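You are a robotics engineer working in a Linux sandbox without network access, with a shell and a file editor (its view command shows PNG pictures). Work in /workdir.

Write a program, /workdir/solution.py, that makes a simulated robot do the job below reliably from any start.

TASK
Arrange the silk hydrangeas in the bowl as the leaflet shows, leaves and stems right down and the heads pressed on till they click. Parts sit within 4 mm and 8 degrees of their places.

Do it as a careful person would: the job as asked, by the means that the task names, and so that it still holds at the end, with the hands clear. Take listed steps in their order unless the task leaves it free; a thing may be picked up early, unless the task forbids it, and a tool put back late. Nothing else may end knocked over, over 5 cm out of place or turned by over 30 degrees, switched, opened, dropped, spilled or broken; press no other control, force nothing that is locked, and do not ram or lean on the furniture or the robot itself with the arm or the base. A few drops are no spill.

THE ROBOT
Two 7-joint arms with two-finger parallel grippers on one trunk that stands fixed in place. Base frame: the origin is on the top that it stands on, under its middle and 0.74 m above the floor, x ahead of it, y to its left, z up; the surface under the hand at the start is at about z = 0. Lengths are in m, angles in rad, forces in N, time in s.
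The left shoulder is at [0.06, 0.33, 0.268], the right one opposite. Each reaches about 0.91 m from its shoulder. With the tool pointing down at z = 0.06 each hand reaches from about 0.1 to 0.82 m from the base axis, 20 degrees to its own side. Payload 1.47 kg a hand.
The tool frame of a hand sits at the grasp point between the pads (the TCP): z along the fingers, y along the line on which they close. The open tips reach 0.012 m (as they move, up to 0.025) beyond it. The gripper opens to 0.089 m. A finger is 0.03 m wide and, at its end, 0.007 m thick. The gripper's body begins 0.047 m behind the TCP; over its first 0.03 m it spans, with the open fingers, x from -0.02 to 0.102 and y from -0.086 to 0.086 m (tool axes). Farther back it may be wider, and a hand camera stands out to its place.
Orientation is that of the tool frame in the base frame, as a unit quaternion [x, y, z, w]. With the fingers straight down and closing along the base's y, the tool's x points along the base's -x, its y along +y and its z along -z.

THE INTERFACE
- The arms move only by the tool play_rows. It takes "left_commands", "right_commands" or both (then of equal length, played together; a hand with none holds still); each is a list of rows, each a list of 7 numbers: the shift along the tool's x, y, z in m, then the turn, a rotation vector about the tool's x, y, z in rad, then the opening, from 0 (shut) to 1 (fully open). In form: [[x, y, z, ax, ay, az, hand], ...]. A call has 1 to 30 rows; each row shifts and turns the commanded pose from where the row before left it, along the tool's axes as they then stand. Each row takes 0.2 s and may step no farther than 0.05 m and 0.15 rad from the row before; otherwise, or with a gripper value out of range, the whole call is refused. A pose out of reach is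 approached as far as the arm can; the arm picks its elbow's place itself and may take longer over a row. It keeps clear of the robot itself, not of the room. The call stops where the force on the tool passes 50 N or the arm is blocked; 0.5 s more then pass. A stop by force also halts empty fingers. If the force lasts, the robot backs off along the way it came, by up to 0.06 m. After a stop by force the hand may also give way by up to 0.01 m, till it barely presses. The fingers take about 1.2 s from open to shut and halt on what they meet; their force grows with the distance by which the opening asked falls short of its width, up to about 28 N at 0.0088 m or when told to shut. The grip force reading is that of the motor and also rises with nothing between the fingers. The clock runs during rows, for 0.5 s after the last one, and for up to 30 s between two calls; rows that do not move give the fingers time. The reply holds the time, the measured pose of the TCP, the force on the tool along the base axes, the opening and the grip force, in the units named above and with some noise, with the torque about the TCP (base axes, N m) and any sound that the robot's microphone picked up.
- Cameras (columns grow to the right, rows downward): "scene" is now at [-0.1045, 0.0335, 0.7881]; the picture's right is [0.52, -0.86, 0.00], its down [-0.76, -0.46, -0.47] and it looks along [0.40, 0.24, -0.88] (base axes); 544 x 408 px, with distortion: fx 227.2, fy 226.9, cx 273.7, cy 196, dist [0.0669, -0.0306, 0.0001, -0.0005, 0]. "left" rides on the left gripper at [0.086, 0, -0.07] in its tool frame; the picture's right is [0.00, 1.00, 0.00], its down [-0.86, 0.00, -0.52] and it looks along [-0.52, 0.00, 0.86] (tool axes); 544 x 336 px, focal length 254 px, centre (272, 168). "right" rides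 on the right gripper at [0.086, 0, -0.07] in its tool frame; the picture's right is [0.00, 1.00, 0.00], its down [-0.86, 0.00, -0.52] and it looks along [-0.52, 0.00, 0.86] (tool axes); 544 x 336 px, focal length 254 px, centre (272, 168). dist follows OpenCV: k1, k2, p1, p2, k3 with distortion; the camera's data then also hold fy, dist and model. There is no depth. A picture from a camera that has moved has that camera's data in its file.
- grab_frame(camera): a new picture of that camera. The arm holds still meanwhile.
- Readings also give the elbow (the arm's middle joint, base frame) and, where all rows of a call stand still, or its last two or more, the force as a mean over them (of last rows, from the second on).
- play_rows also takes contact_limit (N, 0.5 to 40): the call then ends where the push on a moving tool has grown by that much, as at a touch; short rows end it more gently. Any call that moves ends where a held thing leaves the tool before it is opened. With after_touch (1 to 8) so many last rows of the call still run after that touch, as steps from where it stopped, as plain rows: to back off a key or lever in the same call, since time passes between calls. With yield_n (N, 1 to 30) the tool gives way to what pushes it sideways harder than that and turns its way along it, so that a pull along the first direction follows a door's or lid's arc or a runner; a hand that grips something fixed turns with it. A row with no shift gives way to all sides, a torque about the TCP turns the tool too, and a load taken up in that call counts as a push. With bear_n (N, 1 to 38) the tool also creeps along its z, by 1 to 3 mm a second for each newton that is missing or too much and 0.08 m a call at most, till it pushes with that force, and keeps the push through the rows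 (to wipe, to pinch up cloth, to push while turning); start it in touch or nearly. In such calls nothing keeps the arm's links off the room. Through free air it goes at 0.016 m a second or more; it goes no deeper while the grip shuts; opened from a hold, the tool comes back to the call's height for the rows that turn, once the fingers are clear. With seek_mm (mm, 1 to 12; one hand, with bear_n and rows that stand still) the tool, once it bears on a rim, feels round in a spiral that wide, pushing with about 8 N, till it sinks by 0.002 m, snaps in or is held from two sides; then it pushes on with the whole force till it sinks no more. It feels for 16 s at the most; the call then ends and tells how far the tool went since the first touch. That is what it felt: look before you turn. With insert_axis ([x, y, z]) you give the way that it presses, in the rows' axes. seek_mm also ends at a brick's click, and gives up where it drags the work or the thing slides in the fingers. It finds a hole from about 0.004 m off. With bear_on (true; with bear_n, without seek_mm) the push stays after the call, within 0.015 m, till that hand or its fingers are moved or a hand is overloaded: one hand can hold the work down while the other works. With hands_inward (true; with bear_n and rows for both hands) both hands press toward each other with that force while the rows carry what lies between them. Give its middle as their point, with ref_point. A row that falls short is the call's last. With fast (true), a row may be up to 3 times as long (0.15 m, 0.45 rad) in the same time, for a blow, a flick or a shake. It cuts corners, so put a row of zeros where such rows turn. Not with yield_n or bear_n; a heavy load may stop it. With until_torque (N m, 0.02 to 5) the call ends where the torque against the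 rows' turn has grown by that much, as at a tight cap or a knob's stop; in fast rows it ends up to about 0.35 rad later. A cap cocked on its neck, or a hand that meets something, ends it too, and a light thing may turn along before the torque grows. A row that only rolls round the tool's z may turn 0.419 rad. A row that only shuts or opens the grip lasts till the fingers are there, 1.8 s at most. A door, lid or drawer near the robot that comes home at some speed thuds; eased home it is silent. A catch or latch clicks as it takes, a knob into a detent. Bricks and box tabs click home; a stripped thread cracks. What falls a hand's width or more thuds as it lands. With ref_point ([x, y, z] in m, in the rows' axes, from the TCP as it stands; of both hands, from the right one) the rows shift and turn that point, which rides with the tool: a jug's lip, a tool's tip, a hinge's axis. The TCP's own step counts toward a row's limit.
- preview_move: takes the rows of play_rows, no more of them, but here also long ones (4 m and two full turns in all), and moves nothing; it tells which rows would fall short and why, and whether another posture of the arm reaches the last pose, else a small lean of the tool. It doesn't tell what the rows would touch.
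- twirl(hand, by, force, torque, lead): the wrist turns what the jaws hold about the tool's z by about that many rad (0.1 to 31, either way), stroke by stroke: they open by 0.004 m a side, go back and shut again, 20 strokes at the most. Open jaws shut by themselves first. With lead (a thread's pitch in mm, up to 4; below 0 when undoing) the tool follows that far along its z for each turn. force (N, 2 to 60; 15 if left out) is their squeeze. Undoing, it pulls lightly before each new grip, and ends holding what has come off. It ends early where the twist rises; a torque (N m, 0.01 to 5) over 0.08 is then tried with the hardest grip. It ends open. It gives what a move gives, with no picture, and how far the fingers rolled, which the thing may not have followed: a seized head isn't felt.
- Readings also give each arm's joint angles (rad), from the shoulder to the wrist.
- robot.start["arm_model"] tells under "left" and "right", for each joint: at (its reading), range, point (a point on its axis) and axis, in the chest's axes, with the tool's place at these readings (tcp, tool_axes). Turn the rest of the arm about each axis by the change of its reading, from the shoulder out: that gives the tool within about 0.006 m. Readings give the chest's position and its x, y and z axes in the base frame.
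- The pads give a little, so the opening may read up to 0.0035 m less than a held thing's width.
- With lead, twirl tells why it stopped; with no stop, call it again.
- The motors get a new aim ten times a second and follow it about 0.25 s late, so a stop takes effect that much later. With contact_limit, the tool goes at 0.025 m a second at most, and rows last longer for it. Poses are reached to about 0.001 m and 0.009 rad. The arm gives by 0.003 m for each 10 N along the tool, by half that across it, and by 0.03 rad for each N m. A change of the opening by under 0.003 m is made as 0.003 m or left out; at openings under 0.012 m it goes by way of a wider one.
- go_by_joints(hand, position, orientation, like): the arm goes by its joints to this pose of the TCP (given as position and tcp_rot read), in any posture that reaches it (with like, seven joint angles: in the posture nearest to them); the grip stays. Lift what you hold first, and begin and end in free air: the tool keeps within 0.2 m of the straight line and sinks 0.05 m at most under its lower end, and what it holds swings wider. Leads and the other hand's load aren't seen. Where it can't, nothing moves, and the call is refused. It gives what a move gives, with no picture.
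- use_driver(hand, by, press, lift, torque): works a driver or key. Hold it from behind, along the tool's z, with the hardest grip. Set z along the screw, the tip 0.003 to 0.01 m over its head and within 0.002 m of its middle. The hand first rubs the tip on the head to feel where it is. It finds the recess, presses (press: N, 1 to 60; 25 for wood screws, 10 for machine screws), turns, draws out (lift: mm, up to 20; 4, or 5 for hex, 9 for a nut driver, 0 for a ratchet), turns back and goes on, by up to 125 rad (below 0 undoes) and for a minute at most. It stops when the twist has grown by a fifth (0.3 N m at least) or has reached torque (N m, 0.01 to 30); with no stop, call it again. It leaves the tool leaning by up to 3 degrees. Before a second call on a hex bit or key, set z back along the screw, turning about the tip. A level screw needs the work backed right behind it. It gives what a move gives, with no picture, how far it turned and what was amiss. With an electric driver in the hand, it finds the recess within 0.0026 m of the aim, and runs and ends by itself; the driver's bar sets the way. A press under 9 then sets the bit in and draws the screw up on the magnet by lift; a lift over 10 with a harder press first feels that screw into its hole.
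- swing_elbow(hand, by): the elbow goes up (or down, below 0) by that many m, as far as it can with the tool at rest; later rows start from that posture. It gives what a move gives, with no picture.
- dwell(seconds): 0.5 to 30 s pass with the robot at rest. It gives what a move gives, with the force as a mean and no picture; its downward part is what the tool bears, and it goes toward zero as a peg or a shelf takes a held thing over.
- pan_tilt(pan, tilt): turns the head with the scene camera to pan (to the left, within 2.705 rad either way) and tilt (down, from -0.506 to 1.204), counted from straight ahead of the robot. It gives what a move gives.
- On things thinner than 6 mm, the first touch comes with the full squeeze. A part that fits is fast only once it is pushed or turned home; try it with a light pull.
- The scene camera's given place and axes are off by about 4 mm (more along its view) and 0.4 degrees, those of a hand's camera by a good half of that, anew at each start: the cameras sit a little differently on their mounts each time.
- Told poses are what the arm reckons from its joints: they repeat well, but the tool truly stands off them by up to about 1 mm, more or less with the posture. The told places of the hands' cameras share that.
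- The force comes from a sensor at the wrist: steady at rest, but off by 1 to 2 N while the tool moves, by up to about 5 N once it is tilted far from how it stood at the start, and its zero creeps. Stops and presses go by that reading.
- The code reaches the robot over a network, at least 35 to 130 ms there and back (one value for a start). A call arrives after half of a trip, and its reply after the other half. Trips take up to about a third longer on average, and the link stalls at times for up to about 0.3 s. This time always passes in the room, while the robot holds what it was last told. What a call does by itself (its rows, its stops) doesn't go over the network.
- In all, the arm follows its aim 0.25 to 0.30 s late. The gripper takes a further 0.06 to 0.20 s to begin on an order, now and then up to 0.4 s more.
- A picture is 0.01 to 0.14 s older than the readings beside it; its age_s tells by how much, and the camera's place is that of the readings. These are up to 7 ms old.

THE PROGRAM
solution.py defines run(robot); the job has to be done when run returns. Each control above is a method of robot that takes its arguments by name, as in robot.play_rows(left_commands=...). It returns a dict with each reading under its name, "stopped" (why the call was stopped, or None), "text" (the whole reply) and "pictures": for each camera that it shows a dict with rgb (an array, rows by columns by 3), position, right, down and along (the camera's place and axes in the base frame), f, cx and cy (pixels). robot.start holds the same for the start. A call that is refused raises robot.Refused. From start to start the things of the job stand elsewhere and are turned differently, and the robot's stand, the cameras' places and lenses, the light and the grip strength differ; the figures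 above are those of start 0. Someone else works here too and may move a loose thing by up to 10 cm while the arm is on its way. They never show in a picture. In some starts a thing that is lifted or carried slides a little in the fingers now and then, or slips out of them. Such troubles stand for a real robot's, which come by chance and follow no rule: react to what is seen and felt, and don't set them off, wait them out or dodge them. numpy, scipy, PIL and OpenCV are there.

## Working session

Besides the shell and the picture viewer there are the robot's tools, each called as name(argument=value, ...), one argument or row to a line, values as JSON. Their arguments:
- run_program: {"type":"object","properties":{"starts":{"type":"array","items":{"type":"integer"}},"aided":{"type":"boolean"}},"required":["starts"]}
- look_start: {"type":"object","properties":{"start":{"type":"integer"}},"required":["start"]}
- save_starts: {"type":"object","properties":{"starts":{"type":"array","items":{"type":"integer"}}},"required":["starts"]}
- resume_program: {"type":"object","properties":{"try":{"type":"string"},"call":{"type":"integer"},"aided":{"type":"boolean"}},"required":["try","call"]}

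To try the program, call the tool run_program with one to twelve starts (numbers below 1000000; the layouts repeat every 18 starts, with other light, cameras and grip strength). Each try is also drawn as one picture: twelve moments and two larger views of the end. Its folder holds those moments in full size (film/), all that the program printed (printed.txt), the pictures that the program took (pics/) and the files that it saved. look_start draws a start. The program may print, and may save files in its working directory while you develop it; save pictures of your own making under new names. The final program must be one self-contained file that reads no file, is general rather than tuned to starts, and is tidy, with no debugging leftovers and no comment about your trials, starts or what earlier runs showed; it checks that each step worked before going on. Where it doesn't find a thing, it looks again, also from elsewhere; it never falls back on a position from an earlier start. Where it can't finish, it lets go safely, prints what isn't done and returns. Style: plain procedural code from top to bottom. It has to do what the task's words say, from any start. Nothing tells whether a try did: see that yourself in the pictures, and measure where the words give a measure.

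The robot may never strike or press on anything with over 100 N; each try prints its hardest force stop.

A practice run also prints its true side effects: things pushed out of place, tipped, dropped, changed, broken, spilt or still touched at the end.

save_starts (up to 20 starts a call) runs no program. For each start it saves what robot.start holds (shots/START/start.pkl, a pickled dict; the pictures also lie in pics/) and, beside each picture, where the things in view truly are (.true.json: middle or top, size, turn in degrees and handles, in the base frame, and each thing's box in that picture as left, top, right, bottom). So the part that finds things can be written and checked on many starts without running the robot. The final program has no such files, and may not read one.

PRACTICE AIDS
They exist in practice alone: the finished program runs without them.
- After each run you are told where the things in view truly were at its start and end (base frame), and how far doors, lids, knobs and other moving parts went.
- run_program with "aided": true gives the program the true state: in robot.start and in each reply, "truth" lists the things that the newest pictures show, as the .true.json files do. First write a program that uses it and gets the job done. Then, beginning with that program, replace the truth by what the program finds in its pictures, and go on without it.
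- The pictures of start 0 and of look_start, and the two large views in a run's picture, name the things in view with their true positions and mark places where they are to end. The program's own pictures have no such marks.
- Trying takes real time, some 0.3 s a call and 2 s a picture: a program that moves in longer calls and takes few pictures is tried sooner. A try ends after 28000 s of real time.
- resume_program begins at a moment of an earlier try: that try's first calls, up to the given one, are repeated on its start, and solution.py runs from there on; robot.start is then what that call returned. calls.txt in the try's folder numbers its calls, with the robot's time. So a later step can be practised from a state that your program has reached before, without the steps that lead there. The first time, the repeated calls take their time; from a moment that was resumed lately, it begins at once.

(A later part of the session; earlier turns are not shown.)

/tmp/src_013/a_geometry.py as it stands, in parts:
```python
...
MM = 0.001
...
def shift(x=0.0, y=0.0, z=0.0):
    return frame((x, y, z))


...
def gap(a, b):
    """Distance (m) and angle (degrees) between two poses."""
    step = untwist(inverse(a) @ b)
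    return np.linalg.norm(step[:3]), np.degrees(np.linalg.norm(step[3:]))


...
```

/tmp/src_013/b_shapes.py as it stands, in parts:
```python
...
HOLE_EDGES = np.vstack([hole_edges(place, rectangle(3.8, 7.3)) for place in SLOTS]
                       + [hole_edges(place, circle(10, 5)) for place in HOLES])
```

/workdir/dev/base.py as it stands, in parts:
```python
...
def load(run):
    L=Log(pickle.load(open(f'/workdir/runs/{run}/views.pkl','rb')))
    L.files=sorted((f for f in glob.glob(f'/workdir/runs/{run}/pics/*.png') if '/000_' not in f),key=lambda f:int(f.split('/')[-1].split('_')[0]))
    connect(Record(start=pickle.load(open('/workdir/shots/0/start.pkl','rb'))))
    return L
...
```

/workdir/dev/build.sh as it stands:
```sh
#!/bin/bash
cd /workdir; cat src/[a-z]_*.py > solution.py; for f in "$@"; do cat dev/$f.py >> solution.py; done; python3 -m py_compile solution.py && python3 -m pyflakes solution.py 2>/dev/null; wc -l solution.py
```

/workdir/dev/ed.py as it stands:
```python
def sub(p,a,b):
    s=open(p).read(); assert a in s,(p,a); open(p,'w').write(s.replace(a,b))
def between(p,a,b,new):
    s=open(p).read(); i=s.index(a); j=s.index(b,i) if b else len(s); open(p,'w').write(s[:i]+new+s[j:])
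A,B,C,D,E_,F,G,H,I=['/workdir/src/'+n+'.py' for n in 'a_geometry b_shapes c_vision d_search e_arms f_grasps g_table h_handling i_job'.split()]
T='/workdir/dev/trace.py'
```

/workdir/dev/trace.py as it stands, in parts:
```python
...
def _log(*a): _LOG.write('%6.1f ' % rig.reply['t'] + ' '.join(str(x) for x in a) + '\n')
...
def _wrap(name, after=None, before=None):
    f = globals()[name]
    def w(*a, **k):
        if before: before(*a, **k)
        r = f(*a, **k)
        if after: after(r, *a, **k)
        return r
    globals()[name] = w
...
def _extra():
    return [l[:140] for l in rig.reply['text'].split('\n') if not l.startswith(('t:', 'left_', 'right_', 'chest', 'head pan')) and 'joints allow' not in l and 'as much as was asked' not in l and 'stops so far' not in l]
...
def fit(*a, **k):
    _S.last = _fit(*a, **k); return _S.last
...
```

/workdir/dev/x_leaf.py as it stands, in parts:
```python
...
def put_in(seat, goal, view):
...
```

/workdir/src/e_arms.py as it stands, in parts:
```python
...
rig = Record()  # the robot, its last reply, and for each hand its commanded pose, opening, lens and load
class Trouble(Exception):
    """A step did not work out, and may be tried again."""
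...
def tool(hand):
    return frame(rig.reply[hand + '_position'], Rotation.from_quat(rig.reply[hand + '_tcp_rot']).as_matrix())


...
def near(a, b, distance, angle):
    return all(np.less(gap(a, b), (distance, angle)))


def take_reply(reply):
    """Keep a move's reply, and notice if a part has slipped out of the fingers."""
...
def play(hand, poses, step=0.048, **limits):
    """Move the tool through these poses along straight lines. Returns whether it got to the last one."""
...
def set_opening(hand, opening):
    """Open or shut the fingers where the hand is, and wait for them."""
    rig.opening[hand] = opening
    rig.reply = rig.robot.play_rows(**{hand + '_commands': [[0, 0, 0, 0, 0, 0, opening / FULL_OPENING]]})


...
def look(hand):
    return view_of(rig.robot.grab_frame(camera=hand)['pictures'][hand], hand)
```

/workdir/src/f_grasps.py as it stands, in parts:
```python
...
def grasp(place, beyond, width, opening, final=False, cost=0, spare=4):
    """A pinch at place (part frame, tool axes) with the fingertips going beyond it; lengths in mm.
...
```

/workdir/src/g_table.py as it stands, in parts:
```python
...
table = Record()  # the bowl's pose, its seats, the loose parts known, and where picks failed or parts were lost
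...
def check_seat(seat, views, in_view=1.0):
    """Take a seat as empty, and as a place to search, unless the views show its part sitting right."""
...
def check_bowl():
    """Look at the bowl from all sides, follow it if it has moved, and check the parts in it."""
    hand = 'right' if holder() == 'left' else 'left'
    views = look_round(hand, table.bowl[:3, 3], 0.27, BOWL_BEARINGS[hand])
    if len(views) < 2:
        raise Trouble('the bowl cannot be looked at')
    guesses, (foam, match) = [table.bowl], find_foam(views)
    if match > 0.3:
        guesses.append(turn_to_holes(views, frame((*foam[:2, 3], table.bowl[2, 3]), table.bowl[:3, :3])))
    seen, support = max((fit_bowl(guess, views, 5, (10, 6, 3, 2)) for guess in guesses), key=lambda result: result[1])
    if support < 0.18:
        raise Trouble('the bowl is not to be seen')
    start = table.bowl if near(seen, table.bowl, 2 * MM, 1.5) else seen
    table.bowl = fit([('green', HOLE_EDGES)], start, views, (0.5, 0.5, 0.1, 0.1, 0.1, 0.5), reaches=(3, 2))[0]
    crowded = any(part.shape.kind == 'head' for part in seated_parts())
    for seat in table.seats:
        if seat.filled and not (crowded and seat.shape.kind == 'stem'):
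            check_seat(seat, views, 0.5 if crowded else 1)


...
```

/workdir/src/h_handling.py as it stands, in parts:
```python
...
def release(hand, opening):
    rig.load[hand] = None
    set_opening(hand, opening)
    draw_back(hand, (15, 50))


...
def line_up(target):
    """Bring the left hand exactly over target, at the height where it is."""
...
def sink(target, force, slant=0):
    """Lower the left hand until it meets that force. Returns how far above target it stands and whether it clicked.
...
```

```bash
cd /workdir; cat src/h_handling.py; cat dev/trace.py
```

```text
# ---------------------------------------------------------------- handling one part

def square_up(part):
    """Spin a round part's frame about its axis until x points ahead or, where it lies, up."""
    if part.shape.kind != 'leaf':
        way = (0, 0, 1) if 45 < lean(part.pose) < 135 else (1, 0, 0)
        part.pose = part.pose @ turn('z', heading(part.pose[:3, :3].T @ way))


def pick_pose(part, grasp, skew):
    """The tool's pose for a grasp; with a skew, the closing fingers turn the part into line."""
    return part.pose @ grasp.hold @ grasp.pinch @ turn('x', skew) @ inverse(grasp.pinch)


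def choose_goal(seat, grasp, hold):
    """How best to seat a part that the left hand holds so: the part's pose in the seat and a cost, or None."""
    points, options = obstacles(), []
    for spin in (0,) if seat.shape is LEAF else range(0, 360, 15):
        goal = table.bowl @ seat.place @ turn('z', spin)
        pose = goal @ hold
        room = clearance(pose, grasp.opening, points)
        if room > 1 * MM and lean(pose, (0, 0, -1)) < 26:
            options.append((max(0, 8 - room / MM) / 4 + angle_between(pose[:3, 0], (1, 0, 0)) / 180, goal))
    for cost, goal in sorted(options, key=lambda option: option[0]):
        angles = solve_arm('left', goal @ hold)
        if angles is not None:
            return Record(pose=goal, cost=cost + 8 * max(0, angles[3] - 3))
    return None


def choose_pick(seat):
    """The easiest way to pick up a loose part for this seat, or None."""
    shape, options = seat.shape, []
    for part in loose(shape):
        square_up(part)
        for grasp, skew in product(GRASPS[shape.name], (0, -10, 10, -20, 20) if shape is LEAF else (0,)):
            pose = pick_pose(part, grasp, skew)
            tilt = lean(pose, (0, 0, -1))
            if tilt < 50:
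                cost = grasp.cost + abs(skew) / 15 + angle_between(pose[:3, 0], (1, 0, 0)) / 180 - pose[1, 3] / 4
                for hand, detour in [('left', 0)] if grasp.final else [('right', 2.5), ('left', 6)]:
                    awkward = tilt / (20 if SIDE[hand] * pose[1, 3] > -0.05 else 13)
                    failures = sum(used == hand and near(pose, tried, 25 * MM, 30) for used, tried in table.failed_picks)
                    options.append((cost + detour + awkward + 2.5 * failures, Record(hand=hand, part=part, grasp=grasp, skew=skew)))
    best, least = None, np.inf
    for cost, option in sorted(options, key=lambda pair: pair[0]):
        if cost >= least:
            break
        hand, part, grasp = option.hand, option.part, option.grasp
        pose, points = pick_pose(part, grasp, option.skew), obstacles(but=part)
        room = min(clearance(pose @ shift(z=-back), grasp.opening, points) for back in (0, 0.03, 0.06, 0.1))
        height = hand_points(pose, grasp.opening)[:, 2].min() - max(0, surface(part)[:, 2].min())
        cost += max(0, 6 - room / MM) / 3 + max(0, 25 - height / MM) / 15
        if cost >= least or min(room, height) < -2 * MM or hand == 'right' and not leaves_room(shape, grasp):
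            continue
        if grasp.final and shape is LEAF:
            goal = choose_goal(seat, grasp, grasp.hold)
            cost += goal.cost if goal else 8
        if cost < least and all(solve_arm(hand, way) is not None for way in (pose, raised(hand, pose @ shift(z=-0.15)))):
            best, least = option, cost
    return best


def forget(part, place):
    table.loose = [other for other in table.loose if other is not part]
    table.lost_at.append(place)


def close_on(hand, grasp):
    """Shut the fingers. Returns whether they hold something of the grasp's width."""
    set_opening(hand, 0)
    return -4 * MM < width(hand) - grasp.width < 3.5 * MM


def pick_up(seat):
    shape, option = seat.shape, choose_pick(seat)
    if option is None:
        forget(loose(shape)[0], apply(loose(shape)[0].pose, shape.middle))
        raise Trouble(f'there is no way to take the {shape.name}')
    hand, part, grasp = option.hand, option.part, option.grasp
    place = apply(part.pose, shape.middle)
    rig.opening[hand] = grasp.opening
    target = pick_pose(part, grasp, option.skew)
    try:
        travel(hand, target @ shift(z=-0.15))
    except Blocked:
        table.failed_picks.append((hand, target))
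        raise
    view = look(hand)
    seen, support = refit(shape, part.pose, [view], 3, 3)
    if support < 0.25 or np.linalg.norm(apply(seen, shape.middle) - place) > 4 * MM:
        forget(part, place)
        raise Trouble(f'the {shape.name} is no longer where it was')
    part.pose = refit(shape, part.pose, part.views + [view], 3, 3)[0]
    square_up(part)
    target = pick_pose(part, grasp, option.skew)
    if play(hand, [target @ shift(z=-0.035)]) and not play(hand, [target], contact_limit=5):
        play(hand, [tool(hand) @ shift(z=-1 * MM)])
    short = gap(tool(hand), target)[0]
    if not (short < grasp.spare + 1 * MM and close_on(hand, grasp)):
        table.failed_picks.append((hand, target))
        forget(part, place)
        release(hand, grasp.opening)
        raise Trouble(f'the {shape.name} was not gripped')
    table.loose = [other for other in table.loose if other is not part]
    rig.load[hand], part.grasp, part.hold = part, grasp, grasp.hold @ shift(z=-short if short > 2 * MM else 0)
    draw_back(hand, (8, 18, 32))


def draw_back(hand, steps):
    """Back away along the fingers, by these distances in mm, and rise."""
    path = [rig.aim[hand] @ shift(z=-back * MM) for back in steps]
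    play(hand, path + [raised(hand, path[-1])])


def release(hand, opening):
    rig.load[hand] = None
    set_opening(hand, opening)
    draw_back(hand, (15, 50))


def side_view(hand):
    """The other hand's view of this one, corrected by where it shows the nearer finger."""
    view, pose, edges = look(OTHER[hand]), rig.lens[hand].offset @ tool(hand), finger_edges(width(hand))
    nearer = edges[edges[:, 0, 1] * apply(inverse(pose), camera(view)[:3, 3])[1] > 0]
    seen, support = fit([('dark', nearer)], pose, [view], (1.5, 0.1, 1.5, 0.1, 0.3, 0.1), reaches=(4, 2, 2))
    if support > 0.3:
        view.tool = pose @ inverse(seen) @ view.tool
    return view


def fit_hold(hand, views, pivots=range(-70, 71, 10)):
    """The tool's pose in the frame of the part that it holds, which may have slid or pivoted; and the support.

    For a head that is the support of its socket, which alone tells how it is turned, in all views but one."""
    part, pose = rig.load[hand], rig.lens[hand].offset @ tool(hand)
    pieces, pinch, expected = part.shape.pieces, pose @ part.grasp.pinch, pose @ inverse(part.hold)
    if part.shape.kind == 'head':
        ball = fit(pieces[:1], expected, views, (2, 0.4, 3, 0.1, 0.1, 0.1), pinch)[0]
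        for guess, angle in ((ball, 2), (ball, 8), (turn_to_socket(ball, views), 8)):
            seen = fit(pieces, guess, views, [2, 0.4, 3] + [angle] * 3, pinch, (8, 4, 2, 2))[0]
            support = sorted(fit(pieces[1:], seen, [view], [0.1] * 6, reaches=(2,))[1] for view in views)[1]
            if support > 0.35:
                break
        return inverse(seen if support > 0.35 else ball) @ pose, support
    guesses = [pinch @ turn('y', pivot) @ inverse(pinch) @ expected for pivot in pivots]
    seen, support = max((fit(pieces, guess, views, (3, 0.4, 3, 1.5, 5, 1.5), pinch, (10, 6, 3, 2, 2)) for guess in guesses),
                        key=lambda result: result[1] - min(gap(expected, result[0])[1] / 200, 0.08))
    return inverse(seen) @ pose, support


def inspect(hand, pose, sides):
    """Hold the part near that pose of the tool and measure, from so many sides, how it sits in the fingers.

    The other hand looks about along the line on which they close, so that a pivot shows. Returns the hand's own view."""
    part, other = rig.load[hand], OTHER[hand]
    spot = np.r_[(pose @ inverse(part.hold))[:2, 3], SAFE_HEIGHT - 0.035]
    closing = (SIDE[hand] * heading(pose[:3, 1]) - 17) % 180 + 17
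    turned = frame(spot) @ turn('z', SIDE[hand] * (np.clip(closing, 70, 145) - closing)) @ frame(-spot) @ pose
    travel(hand, pose if solve_arm(hand, turned) is None else turned)
    open_wide(other)
    views = []
    for bearing in (90, 125, 70) if closing < 110 else (125, 90, 70):
        with suppress(Blocked):
            travel(other, kept_clear(viewpoint(spot, 0.23, bearing * SIDE[hand], 10), [tool(hand)], 0), room=0)
            views.append(side_view(hand))
        if len(views) >= sides or views and bearing == 70:
            own = look(hand)
            hold, support = fit_hold(hand, views + [own])
            if support > 0.35 or part.shape.kind == 'head' and not part.grasp.final:
                part.hold = hold
                return own
    if width(hand) < 3 * MM and part.grasp.width < 3 * MM:
        lose(hand)
    set_down(hand)
    raise Trouble(f'the {part.shape.name} in the {hand} hand could not be made out')


def set_down(hand):
    """Lower what the hand holds onto the place from which it was taken."""
    part = rig.load[hand]
    pose, place = part.pose @ part.hold, apply(part.pose, part.shape.middle)
    if lean(pose, (0, 0, -1)) > 30 or solve_arm(hand, pose) is None:
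        pose = frame(place) @ turn('z', 180) @ DOWN
    travel(hand, raised(hand, pose))
    play(hand, [shift(z=-5 * MM) @ pose], contact_limit=4)
    release(hand, part.grasp.opening + 10 * MM)
    table.lost_at.append(place)


def hand_over(giver, seat):
    """Pass the part to the other hand: to the left one in a final grasp, to the right one so as to allow that."""
    part, taker = rig.load[giver], OTHER[giver]
    options = [(hands_apart(part.hold, part.grasp.opening, grasp.hold, grasp.opening), grasp)
               for grasp in GRASPS[part.shape.name] if grasp.final == (taker == 'left')]
    for room, grasp in sorted(options, key=lambda option: option[1].cost - min(option[0] / MM, 15) / 4):
        place = None
        if room > 4 * MM and (choose_goal(seat, grasp, grasp.hold) if grasp.final else leaves_room(part.shape, grasp)):
            place = meeting_place({giver: part.hold, taker: grasp.hold})
        if place is not None:
            break
    else:
        set_down(giver)
        raise Trouble(f'the {part.shape.name} cannot be passed on as it is held')
    rig.opening[taker] = grasp.opening
    travel(taker, shift(y=0.12 * SIDE[taker]) @ place @ grasp.hold, room=0.3)
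    travel(giver, place @ part.hold, room=0)
    play(taker, [place @ grasp.hold @ shift(z=-0.08)])
    planned = part.hold
    part.hold, support = fit_hold(giver, [look(taker), look(giver)])
    target = tool(giver) @ inverse(part.hold) @ grasp.hold
    if support < 0.35 and part.shape.kind != 'head' or not near(planned, part.hold, 12 * MM, 12):
        raise Trouble(f'the {part.shape.name} shifted in the {giver} hand')
    if not (play(taker, [target @ shift(z=-0.035)]) and play(taker, [target], contact_limit=5) and close_on(taker, grasp)):
        release(taker, grasp.opening)
        raise Trouble(f'the {taker} hand missed the {part.shape.name}')
    release(giver, part.grasp.opening + 4 * MM)
    rig.load[taker], part.grasp, part.hold = part, grasp, grasp.hold


def line_up(target):
    """Bring the left hand exactly over target, at the height where it is."""
    for _ in range(3):
        above = shift(z=tool('left')[2, 3] - target[2, 3]) @ target
        if gap(tool('left'), above)[0] < 0.6 * MM:
            break
        rig.aim['left'] = tool('left')
        play('left', [above])


def sink(target, force, slant=0):
    """Lower the left hand until it meets that force. Returns how far above target it stands and whether it clicked.

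    A push bends the arm outward; a slant toward the shoulder makes up for that."""
    depth = tool('left')[2, 3] - target[2, 3] + (4 + 0.4 * force) * MM
    inward = unit((rig.model['left']['point'][0] - target[:3, 3]) * (1, 1, 0))
    deep = frame(slant * depth * inward) @ shift(z=-(4 + 0.4 * force) * MM) @ target
    play('left', [deep], step=4 * MM, contact_limit=force)
    clicked = 'snap' in rig.reply['text']
    if not rig.reply['stopped']:
        rig.aim['left'] = deep
        play('left', [tool('left')], step=0.02)
    return tool('left')[2, 3] - target[2, 3], clicked


def press_on(target):
    """Press the held head until it clicks; if it jams, let it right itself and grip it anew."""
    for force in (22, 30, 30):
        line_up(target)
        if sink(target, force, 0.35)[1]:
            return True
        if force > 22:
            set_opening('left', rig.load['left'].grasp.opening)
            play('left', [shift(z=2 * MM) @ target])
            set_opening('left', 0)
    return False


def put_in(seat, goal, view):
    """Seat the part that the left hand holds above it. A doubtful look calls that off, but not twice running."""
    part, wary, seat.called_off = rig.load['left'], not seat.called_off, True
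    target = goal @ part.hold
    hover = shift(z=seat.depth + 7 * MM) @ target
    if wary and not bowl_in_place(view):
        check_bowl()
        raise Trouble('the bowl had moved')
    way = [between(tool('left'), raised('left', hover), share) for share in (0, 0.33, 0.67, 1)]
    way += [between(way[-1], target, share) for share in (0.33, 0.67, 1)]
    play('right', [kept_clear(rig.aim['right'], way, part.grasp.opening)])
    travel('left', shift(z=5 * MM) @ hover, room=0)
    if wary and seat.shape.kind != 'head':
        hold, support = fit_hold('left', [side_view('left'), look('left')], pivots=[0])
        if support > 0.45 and not near(inverse(hold), inverse(part.hold), 1.8 * MM, 3):
            raise Trouble(f'the {part.shape.name} shifted in the fingers')
    seat.called_off = False
    play('left', [hover])
    line_up(target)
    high, seat.clicked = sink(target, 7)
    if seat.shape.kind == 'head' and not seat.clicked and -4 * MM < high < 8 * MM:
        seat.clicked = press_on(target)
    if not (seat.clicked if seat.shape.kind == 'head' else abs(high) < 2.2 * MM):
        play('left', [shift(z=rise * MM) @ rig.aim['left'] for rise in (8, 18, 35)])
        if seat.shape.kind == 'head' and high < -4 * MM:
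            stem = next(other for other in table.seats if np.allclose(other.place[:2, 3], seat.place[:2, 3]))
            check_seat(stem, [look('right'), look('left')])
        raise Trouble(f'the {part.shape.name} stopped {high / MM:.0f} mm above its seat')
    line_up(target)
    release('left', part.grasp.opening)
    check_seat(seat, [look('right'), look('left')])


# ======== debug tracer (not part of the final program)
import sys as _sys, time as _time, pickle as _pickle, traceback as _tb, builtins as _bi, copy as _copy, os as _os
np.set_printoptions(precision=1, suppress=True, linewidth=220)
_TMAX = 1000
_LOG = open('out.txt', 'w', buffering=1); _V = []; _S = Record(truth=[], n=0)
def _log(*a): _LOG.write('%6.1f ' % rig.reply['t'] + ' '.join(str(x) for x in a) + '\n')
def print(*a):
    _log('PRINT', *a)
    if not a[0].startswith('Trying'): _bi.print(str(a[0])[-300:])
def _who(d=2): 
    f = _sys._getframe(d)
    while f.f_code.co_name in ('w', '<genexpr>', '<lambda>', '<listcomp>', 'refit', 'side_view'): f = f.f_back
    return f.f_code.co_name
def _d(a, b):
    s = untwist(inverse(a) @ b); return np.r_[s[:3] * 1000, np.degrees(s[3:])]
_CEN = {'leaf': (0.0447, 0, 0.0219), 'long stem': (0, 0, 0.0525), 'short stem': (0, 0, 0.0345)}
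def _tr(shape, pose):
    c = apply(pose, _CEN.get(shape.name, (0, 0, 0.025)))
    T = [t for t in _S.truth if 'centre' in t and t['name'] != 'leaflet' and all(w in t['name'] for w in shape.name.split())]
    if not T: return ''
    t = min(T, key=lambda t: np.linalg.norm(t['centre'] - c))
    return 'ERR %s tilt %.1f/%s' % ((c - t['centre']) * 1000, lean(pose), t.get('tilt')) if np.linalg.norm(t['centre'] - c) < 0.03 else 'no truth'
def _wrap(name, after=None, before=None):
    f = globals()[name]
    def w(*a, **k):
        if before: before(*a, **k)
        r = f(*a, **k)
        if after: after(r, *a, **k)
        return r
    globals()[name] = w
def look(hand):
    r = rig.robot.grab_frame(camera=hand); v = view_of(r['pictures'][hand], hand); _S.truth = r.get('truth') or []
    v.n = _S.n; _S.n += 1
    p = rig.load[holder()] if holder() else None
    _V.append(dict(view=Record(**{k: x for k, x in vars(v).items() if k != 'rgb'}), hand=hand, who=_who(), truth=_S.truth, t=rig.reply['t'],
                   reply={k: x for k, x in rig.reply.items() if k not in ('pictures', 'truth', 'arm_model')}, bowl=table.bowl,
                   load=p and (holder(), p.shape.name, p.hold, p.grasp), loose=[(q.shape.name, q.pose) for q in table.loose],
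                   seated=[(s.shape.name, s.place, table.bowl @ s.place) for s in table.seats if s.filled]))
    _pickle.dump(_V, open('views.pkl', 'wb'))
    return v
def _extra():
    return [l[:140] for l in rig.reply['text'].split('\n') if not l.startswith(('t:', 'left_', 'right_', 'chest', 'head pan')) and 'joints allow' not in l and 'as much as was asked' not in l and 'stops so far' not in l]
def _play(r, hand, poses, **k):
    if not r and 'contact_limit' not in k or _extra() or (k.get('contact_limit') and not r and _who(3) != 'sink'):
        _log('  play', _who(3), hand, r, k, _d(poses[-1], tool(hand)), np.array(rig.reply[hand + '_force']), _extra())
_wrap('play', _play)
_wrap('swing', lambda r, hand, t, g: (not r or _extra()) and _log('  swing', hand, r, _d(t, tool(hand)), _extra()))
_wrap('calibrate', lambda r, *a: _log('calibrate', r[0][:3, 3] * 1000, '%.2f' % heading(r[0][:3, 0]), '%.2f' % r[1], rig.lens['right'].offset[:3, 3] * 1000, rig.lens['left'].cast * 100, rig.lens['right'].cast * 100))
_wrap('find_foam', lambda r, v: _log('foam', r[1], r[0] is not None and r[0][:3, 3] * 1000))
_wrap('survey', before=lambda c: _log('survey', c * 1000, 'view', _S.n, 'cpu %.0f' % _time.process_time()))
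_wrap('find_parts', lambda r, v, shape, count, *a: r and [_log('   found', shape.name, '%.2f' % p.support, apply(p.pose, shape.middle) * 1000, '%.0f' % lean(p.pose), _tr(shape, p.pose)) for p in r])
_wrap('choose_pick', lambda r, seat: _log('PICK', seat.shape.name, r and (r.hand, [g is r.grasp for g in GRASPS[seat.shape.name]].index(True), r.skew, (apply(r.part.pose, seat.shape.middle) * 1000).round().tolist(), 'tilt %.0f' % lean(pick_pose(r.part, r.grasp, r.skew), (0, 0, -1)))))
_wrap('refit', lambda r, shape, pose, views, *a: _who(3) not in ('find_parts', 'still_there') and _log('   refit', _who(3), 'v%d' % views[-1].n, len(views), '%.2f' % r[1], _d(pose @ frame(shape.middle), r[0] @ frame(shape.middle)), _tr(shape, r[0])))
_wrap('close_on', lambda r, hand, g: _log('   close', hand, r, '%.1f' % (width(hand) * 1000), rig.reply[hand + '_grip_force'], np.array(rig.reply[hand + '_force'])))
def _hold(r, hand, views, *a, **k):
    p = rig.load[hand]
    _log('   hold', _who(3), 'v%d' % views[-1].n, len(views), '%.2f' % r[1], _d(inverse(p.hold), inverse(r[0])), _tr(p.shape, rig.lens[hand].offset @ tool(hand) @ inverse(r[0])))
_wrap('fit_hold', _hold)
_wrap('sink', lambda r, t, f, *a: _log('   sink', f, 'high %.1f' % (r[0] * 1000), r[1], (tool('left') - t)[:2, 3] * 1000, np.array(rig.reply['left_force']), bool(rig.reply['stopped'])))
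_wrap('release', before=lambda h, o: _who(3) == 'put_in' and _log('   release', np.array(rig.reply['left_force'])))
_wrap('hand_over', None, lambda g, s: _log('HANDOVER', g))
_wrap('put_in', before=lambda seat, goal, view: _log('  put_in', (seat.place[:3, 3] * 1000).round().tolist(), 'yaw %.0f' % heading(-(goal @ rig.load['left'].hold)[:3, 0])))
_wrap('set_down', before=lambda h: _log('SET_DOWN', h))
_fit = fit
def fit(*a, **k):
    _S.last = _fit(*a, **k); return _S.last
_wrap('check_seat', lambda r, s, v, *a: (len(v) == 2 or not s.filled) and _log('   seat', s.shape.name, s.filled, 'v%d' % v[-1].n, '%.2f' % _S.last[1], _d(table.bowl @ s.place, _S.last[0]), _tr(s.shape, table.bowl @ s.place)))
_wrap('bowl_in_place', lambda r, v: r or _log('   BOWL?', 'v%d' % v.n, '%.2f' % _S.last[1], _d(table.bowl, _S.last[0])))
_wrap('check_bowl', lambda r: _log('CHECK_BOWL v%d' % _S.n, table.bowl[:3, 3] * 1000, '%.2f' % heading(table.bowl[:3, 0]), [(t['centre'], t['yaw']) for t in _S.truth if t['name'] == 'flower bowl']))
_run = run
class _Proxy:
    def __init__(self, robot): self._r = robot
    def __getattr__(self, n):
        f = getattr(self._r, n)
        if n not in ('go_by_joints', 'play_rows'): return f
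        def g(**k):
            if rig.reply['t'] > _TMAX: raise SystemError('time')
            try: return f(**k)
            except self._r.Refused as e:
                _log('  REFUSED', n, str(e)[:200]); raise
        return g
def run(robot):
    try: _run(_Proxy(robot))
    except Exception: print(_tb.format_exc())
    _log('END cpu %.0f' % _time.process_time())
```

```bash
cd /workdir; cat dev/x_leaf.py; cat dev/u15.py
```

```text
_put_in = put_in
_R = Record(rng=None)
def _still(n, **k):
    take_reply(rig.robot.play_rows(left_commands=[[0, 0, 0, 0, 0, 0, 0]] * n, **k))
    return np.array(rig.reply['left_force'])
def put_in(seat, goal, view):
    if _R.rng is None: _R.rng = np.random.default_rng(int(view.rgb.sum()))
    part, rng = rig.load['left'], _R.rng
    for trial in range(0 if getattr(seat, 'done', False) else 3):
        seat.done = True
        a = rng.uniform(0, 2 * np.pi); off = rng.uniform(0.3, 1.6) * np.array([np.cos(a), np.sin(a)])
        target = goal @ shift(*off * MM) @ part.hold
        hover = shift(z=seat.depth + 7 * MM) @ target
        way = [between(tool('left'), raised('left', hover), share) for share in (0, 0.33, 0.67, 1)]
        way += [between(way[-1], target, share) for share in (0.33, 0.67, 1)]
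        play('right', [kept_clear(rig.aim['right'], way, part.grasp.opening)])
        travel('left', shift(z=5 * MM) @ hover, room=0)
        play('left', [hover]); line_up(target)
        zero = _still(3)
        loc = lambda: (goal[:3, :3].T @ (tool('left') - target)[:3, 3]) * 1000
        at = loc()[:2] + off
        high = sink(target, 7)[0]; res = [high * 1000]; method = '-'; t0 = rig.reply['t']; note = ''
        if high > 2.2 * MM:
            method = ['yield', 'seek', 'feel', 'again', 'bear'][rng.integers(5)]
            if method == 'yield':
                play('left', [shift(z=-5 * MM) @ target], step=4 * MM, contact_limit=10, yield_n=1)
                res.append(loc()[2]); note = _extra()
            elif method == 'seek':
                _still(2, bear_n=9, seek_mm=2, insert_axis=(-tool('left')[2, :3]).tolist())
                res.append(loc()[2]); note = _extra()
            elif method == 'bear':
                _still(15, bear_n=8, yield_n=1, insert_axis=(-tool('left')[2, :3]).tolist())
                res.append(loc()[2]); note = _extra()
            elif method == 'again':
                for _ in range(3):
                    line_up(target)
                    res.append(sink(target, 9, 0.1)[0] * 1000)
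                    if res[-1] < 2.2: break
            else:
                for _ in range(3):
                    here = tool('left'); rig.aim['left'] = here
                    take_reply(rig.robot.play_rows(left_commands=[(-2 * MM * here[2, :3]).tolist() + [0, 0, 0, 0]] + [[0] * 7] * 3))
                    f = np.array(rig.reply['left_force']) - zero
                    note += ' F%s' % (goal[:3, :3].T @ f)
                    rig.aim['left'] = shift(z=-2 * MM) @ here
                    move = unit(f * (1, 1, 0)) * 0.7 * MM
                    target = frame(move) @ shift(*(here - target)[:2, 3]) @ target
                    play('left', [frame(move) @ shift(z=1 * MM) @ here])
                    res.append(sink(target, 7)[0] * 1000)
                    if res[-1] < 2.2: break
            rig.aim['left'] = tool('left')
        end, f, dt, tilt = loc(), np.array(rig.reply['left_force']) - zero, rig.reply['t'] - t0, gap(tool('left'), target)[1]
        play('left', [shift(z=rise * MM) @ rig.aim['left'] for rise in (8, 18, 35)])
        before = part.hold
        view = inspect('left', shift(z=SAFE_HEIGHT - goal[2, 3]) @ goal @ part.hold, 1)
        _log('TRIAL', '%.0f' % (heading(seat.place[:3, 3]) % 360), at, method, np.array(res), 'end', end[:2], goal[:3, :3].T @ f, '%.1f s' % dt, 'tilt %.1f' % tilt,
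             'pivot', _d(inverse(before), inverse(part.hold))[[0, 2, 4]], 'grip', _d(inverse(part.grasp.hold), inverse(before))[[0, 2, 4]], note)
        new = choose_goal(seat, part.grasp, part.hold)
        if not new: raise Trouble('no goal')
    _put_in(seat, goal, view)
_fill = fill
def fill(seats):
    if len(seats) > 6: raise GiveUp('done')
    _fill(seats)
exec(open('/workdir/dev/base.py').read())
for run in sys.argv[1:]:
    L=load(run)
    for line in open(f'/workdir/runs/{run}/out.txt'):
        if 'CHECK_BOWL' in line:
            n=int(line.split('CHECK_BOWL v')[1].split()[0]); ns=[k for k in range(n-3,n) if L[k]['who']=='look_round']
            L.at(ns[0]); views=[L.view(k) for k in ns]; b=table.bowl
            seen,s=fit_bowl(b,views,5,(10,6,3,2))
            h,sh=fit([('green',HOLE_EDGES)],seen,views,(2,2,.1,.1,.1,2),reaches=(3,2,2,2))
            g,sg=fit([('green',HOLE_EDGES)],b,views,(.5,.5,.1,.1,.1,.5),reaches=(3,2))
            each=[dd(b,fit([('green',HOLE_EDGES)],h,[v],(2,2,.1,.1,.1,2),reaches=(3,2,2,2))[0])[[0,1,5]] for v in views]
            print(run[4:],n,L[ns[0]]['hand'][0],len(seated_parts()),'all %.2f'%s,dd(b,seen)[[0,1,5]],'holes %.2f'%sh,dd(b,h)[[0,1,5]],'old',dd(b,g)[[0,1,5]],'each',*each)
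```

```bash
cd /workdir; cat > /tmp/e.py <<'EOF'
exec(open('/workdir/dev/ed.py').read())
between(G,"    start = table.bowl if near(seen","    crowded = any(",'''    by_holes, support = fit([('green', HOLE_EDGES)], seen, views, (2, 2, 0.1, 0.1, 0.1, 2), reaches=(3, 2, 2, 2))
    seen, doubt = by_holes if support > 0.3 else seen, 1 if hand == 'left' else 2
    if not near(seen, table.bowl, doubt * MM, doubt * 0.6):
        table.bowl = seen
''')
between(H,"def press_on(target):","def put_in(",'''def ease_in(seat, target):
    """Lower a leaf or stem, the hand giving way to the sides of its hole. Returns how far above target it ends."""
    on_top = sink(target, 5)[0] > seat.depth - 4 * MM
    feel = dict(seek_mm=3) if on_top and seat.attempts > 2 else dict(yield_n=1)
    take_reply(rig.robot.play_rows(left_commands=[[0] * 7] * 15, bear_n=8, insert_axis=(-tool('left')[2, :3]).tolist(), **feel))
    rig.aim['left'] = shift(z=-2 * MM) @ tool('left')
    return tool('left')[2, 3] - target[2, 3]


def press_on(seat, target):
    """Press a head until it clicks; if it jams, let it right itself and grip it anew. Returns as ease_in does."""
    high, seat.clicked = sink(target, 7)
    for force in (22, 30, 30):
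        if seat.clicked or not -4 * MM < high < 8 * MM:
            break
        line_up(target)
        seat.clicked = sink(target, force, 0.35)[1]
        if force > 22 and not seat.clicked:
            set_opening('left', rig.load['left'].grasp.opening)
            play('left', [shift(z=2 * MM) @ target])
            set_opening('left', 0)
    line_up(target)
    return high


''')
between(H,"    high, seat.clicked = sink(target, 7)\n    if seat.shape.kind == 'head' and not seat.clicked",None,'''    high = press_on(seat, target) if seat.shape.kind == 'head' else ease_in(seat, target)
    if not (seat.clicked if seat.shape.kind == 'head' else -3.5 * MM < high < 2.5 * MM):
        play('left', [shift(z=rise * MM) @ rig.aim['left'] for rise in (8, 18, 35)])
        if seat.shape.kind == 'head' and high < -4 * MM:
            stem = next(other for other in table.seats if np.allclose(other.place[:2, 3], seat.place[:2, 3]))
            check_seat(stem, [look('right'), look('left')])
        check_bowl()
        raise Trouble(f'the {part.shape.name} stopped {high / MM:.0f} mm above its seat')
    release('left', part.grasp.opening)
    check_seat(seat, [look('right'), look('left')])
''')
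sub(T,"_wrap('release',","_wrap('ease_in', lambda r, s, t: _log('   ease', 'high %.1f' % (r * 1000), (tool('left') - t)[:2, 3] * 1000, 'tilt %.1f' % gap(tool('left'), t)[1], np.array(rig.reply['left_force']), _extra()))\n_wrap('release',")
EOF
python3 /tmp/e.py; dev/build.sh trace
```

```text
1455 solution.py
```

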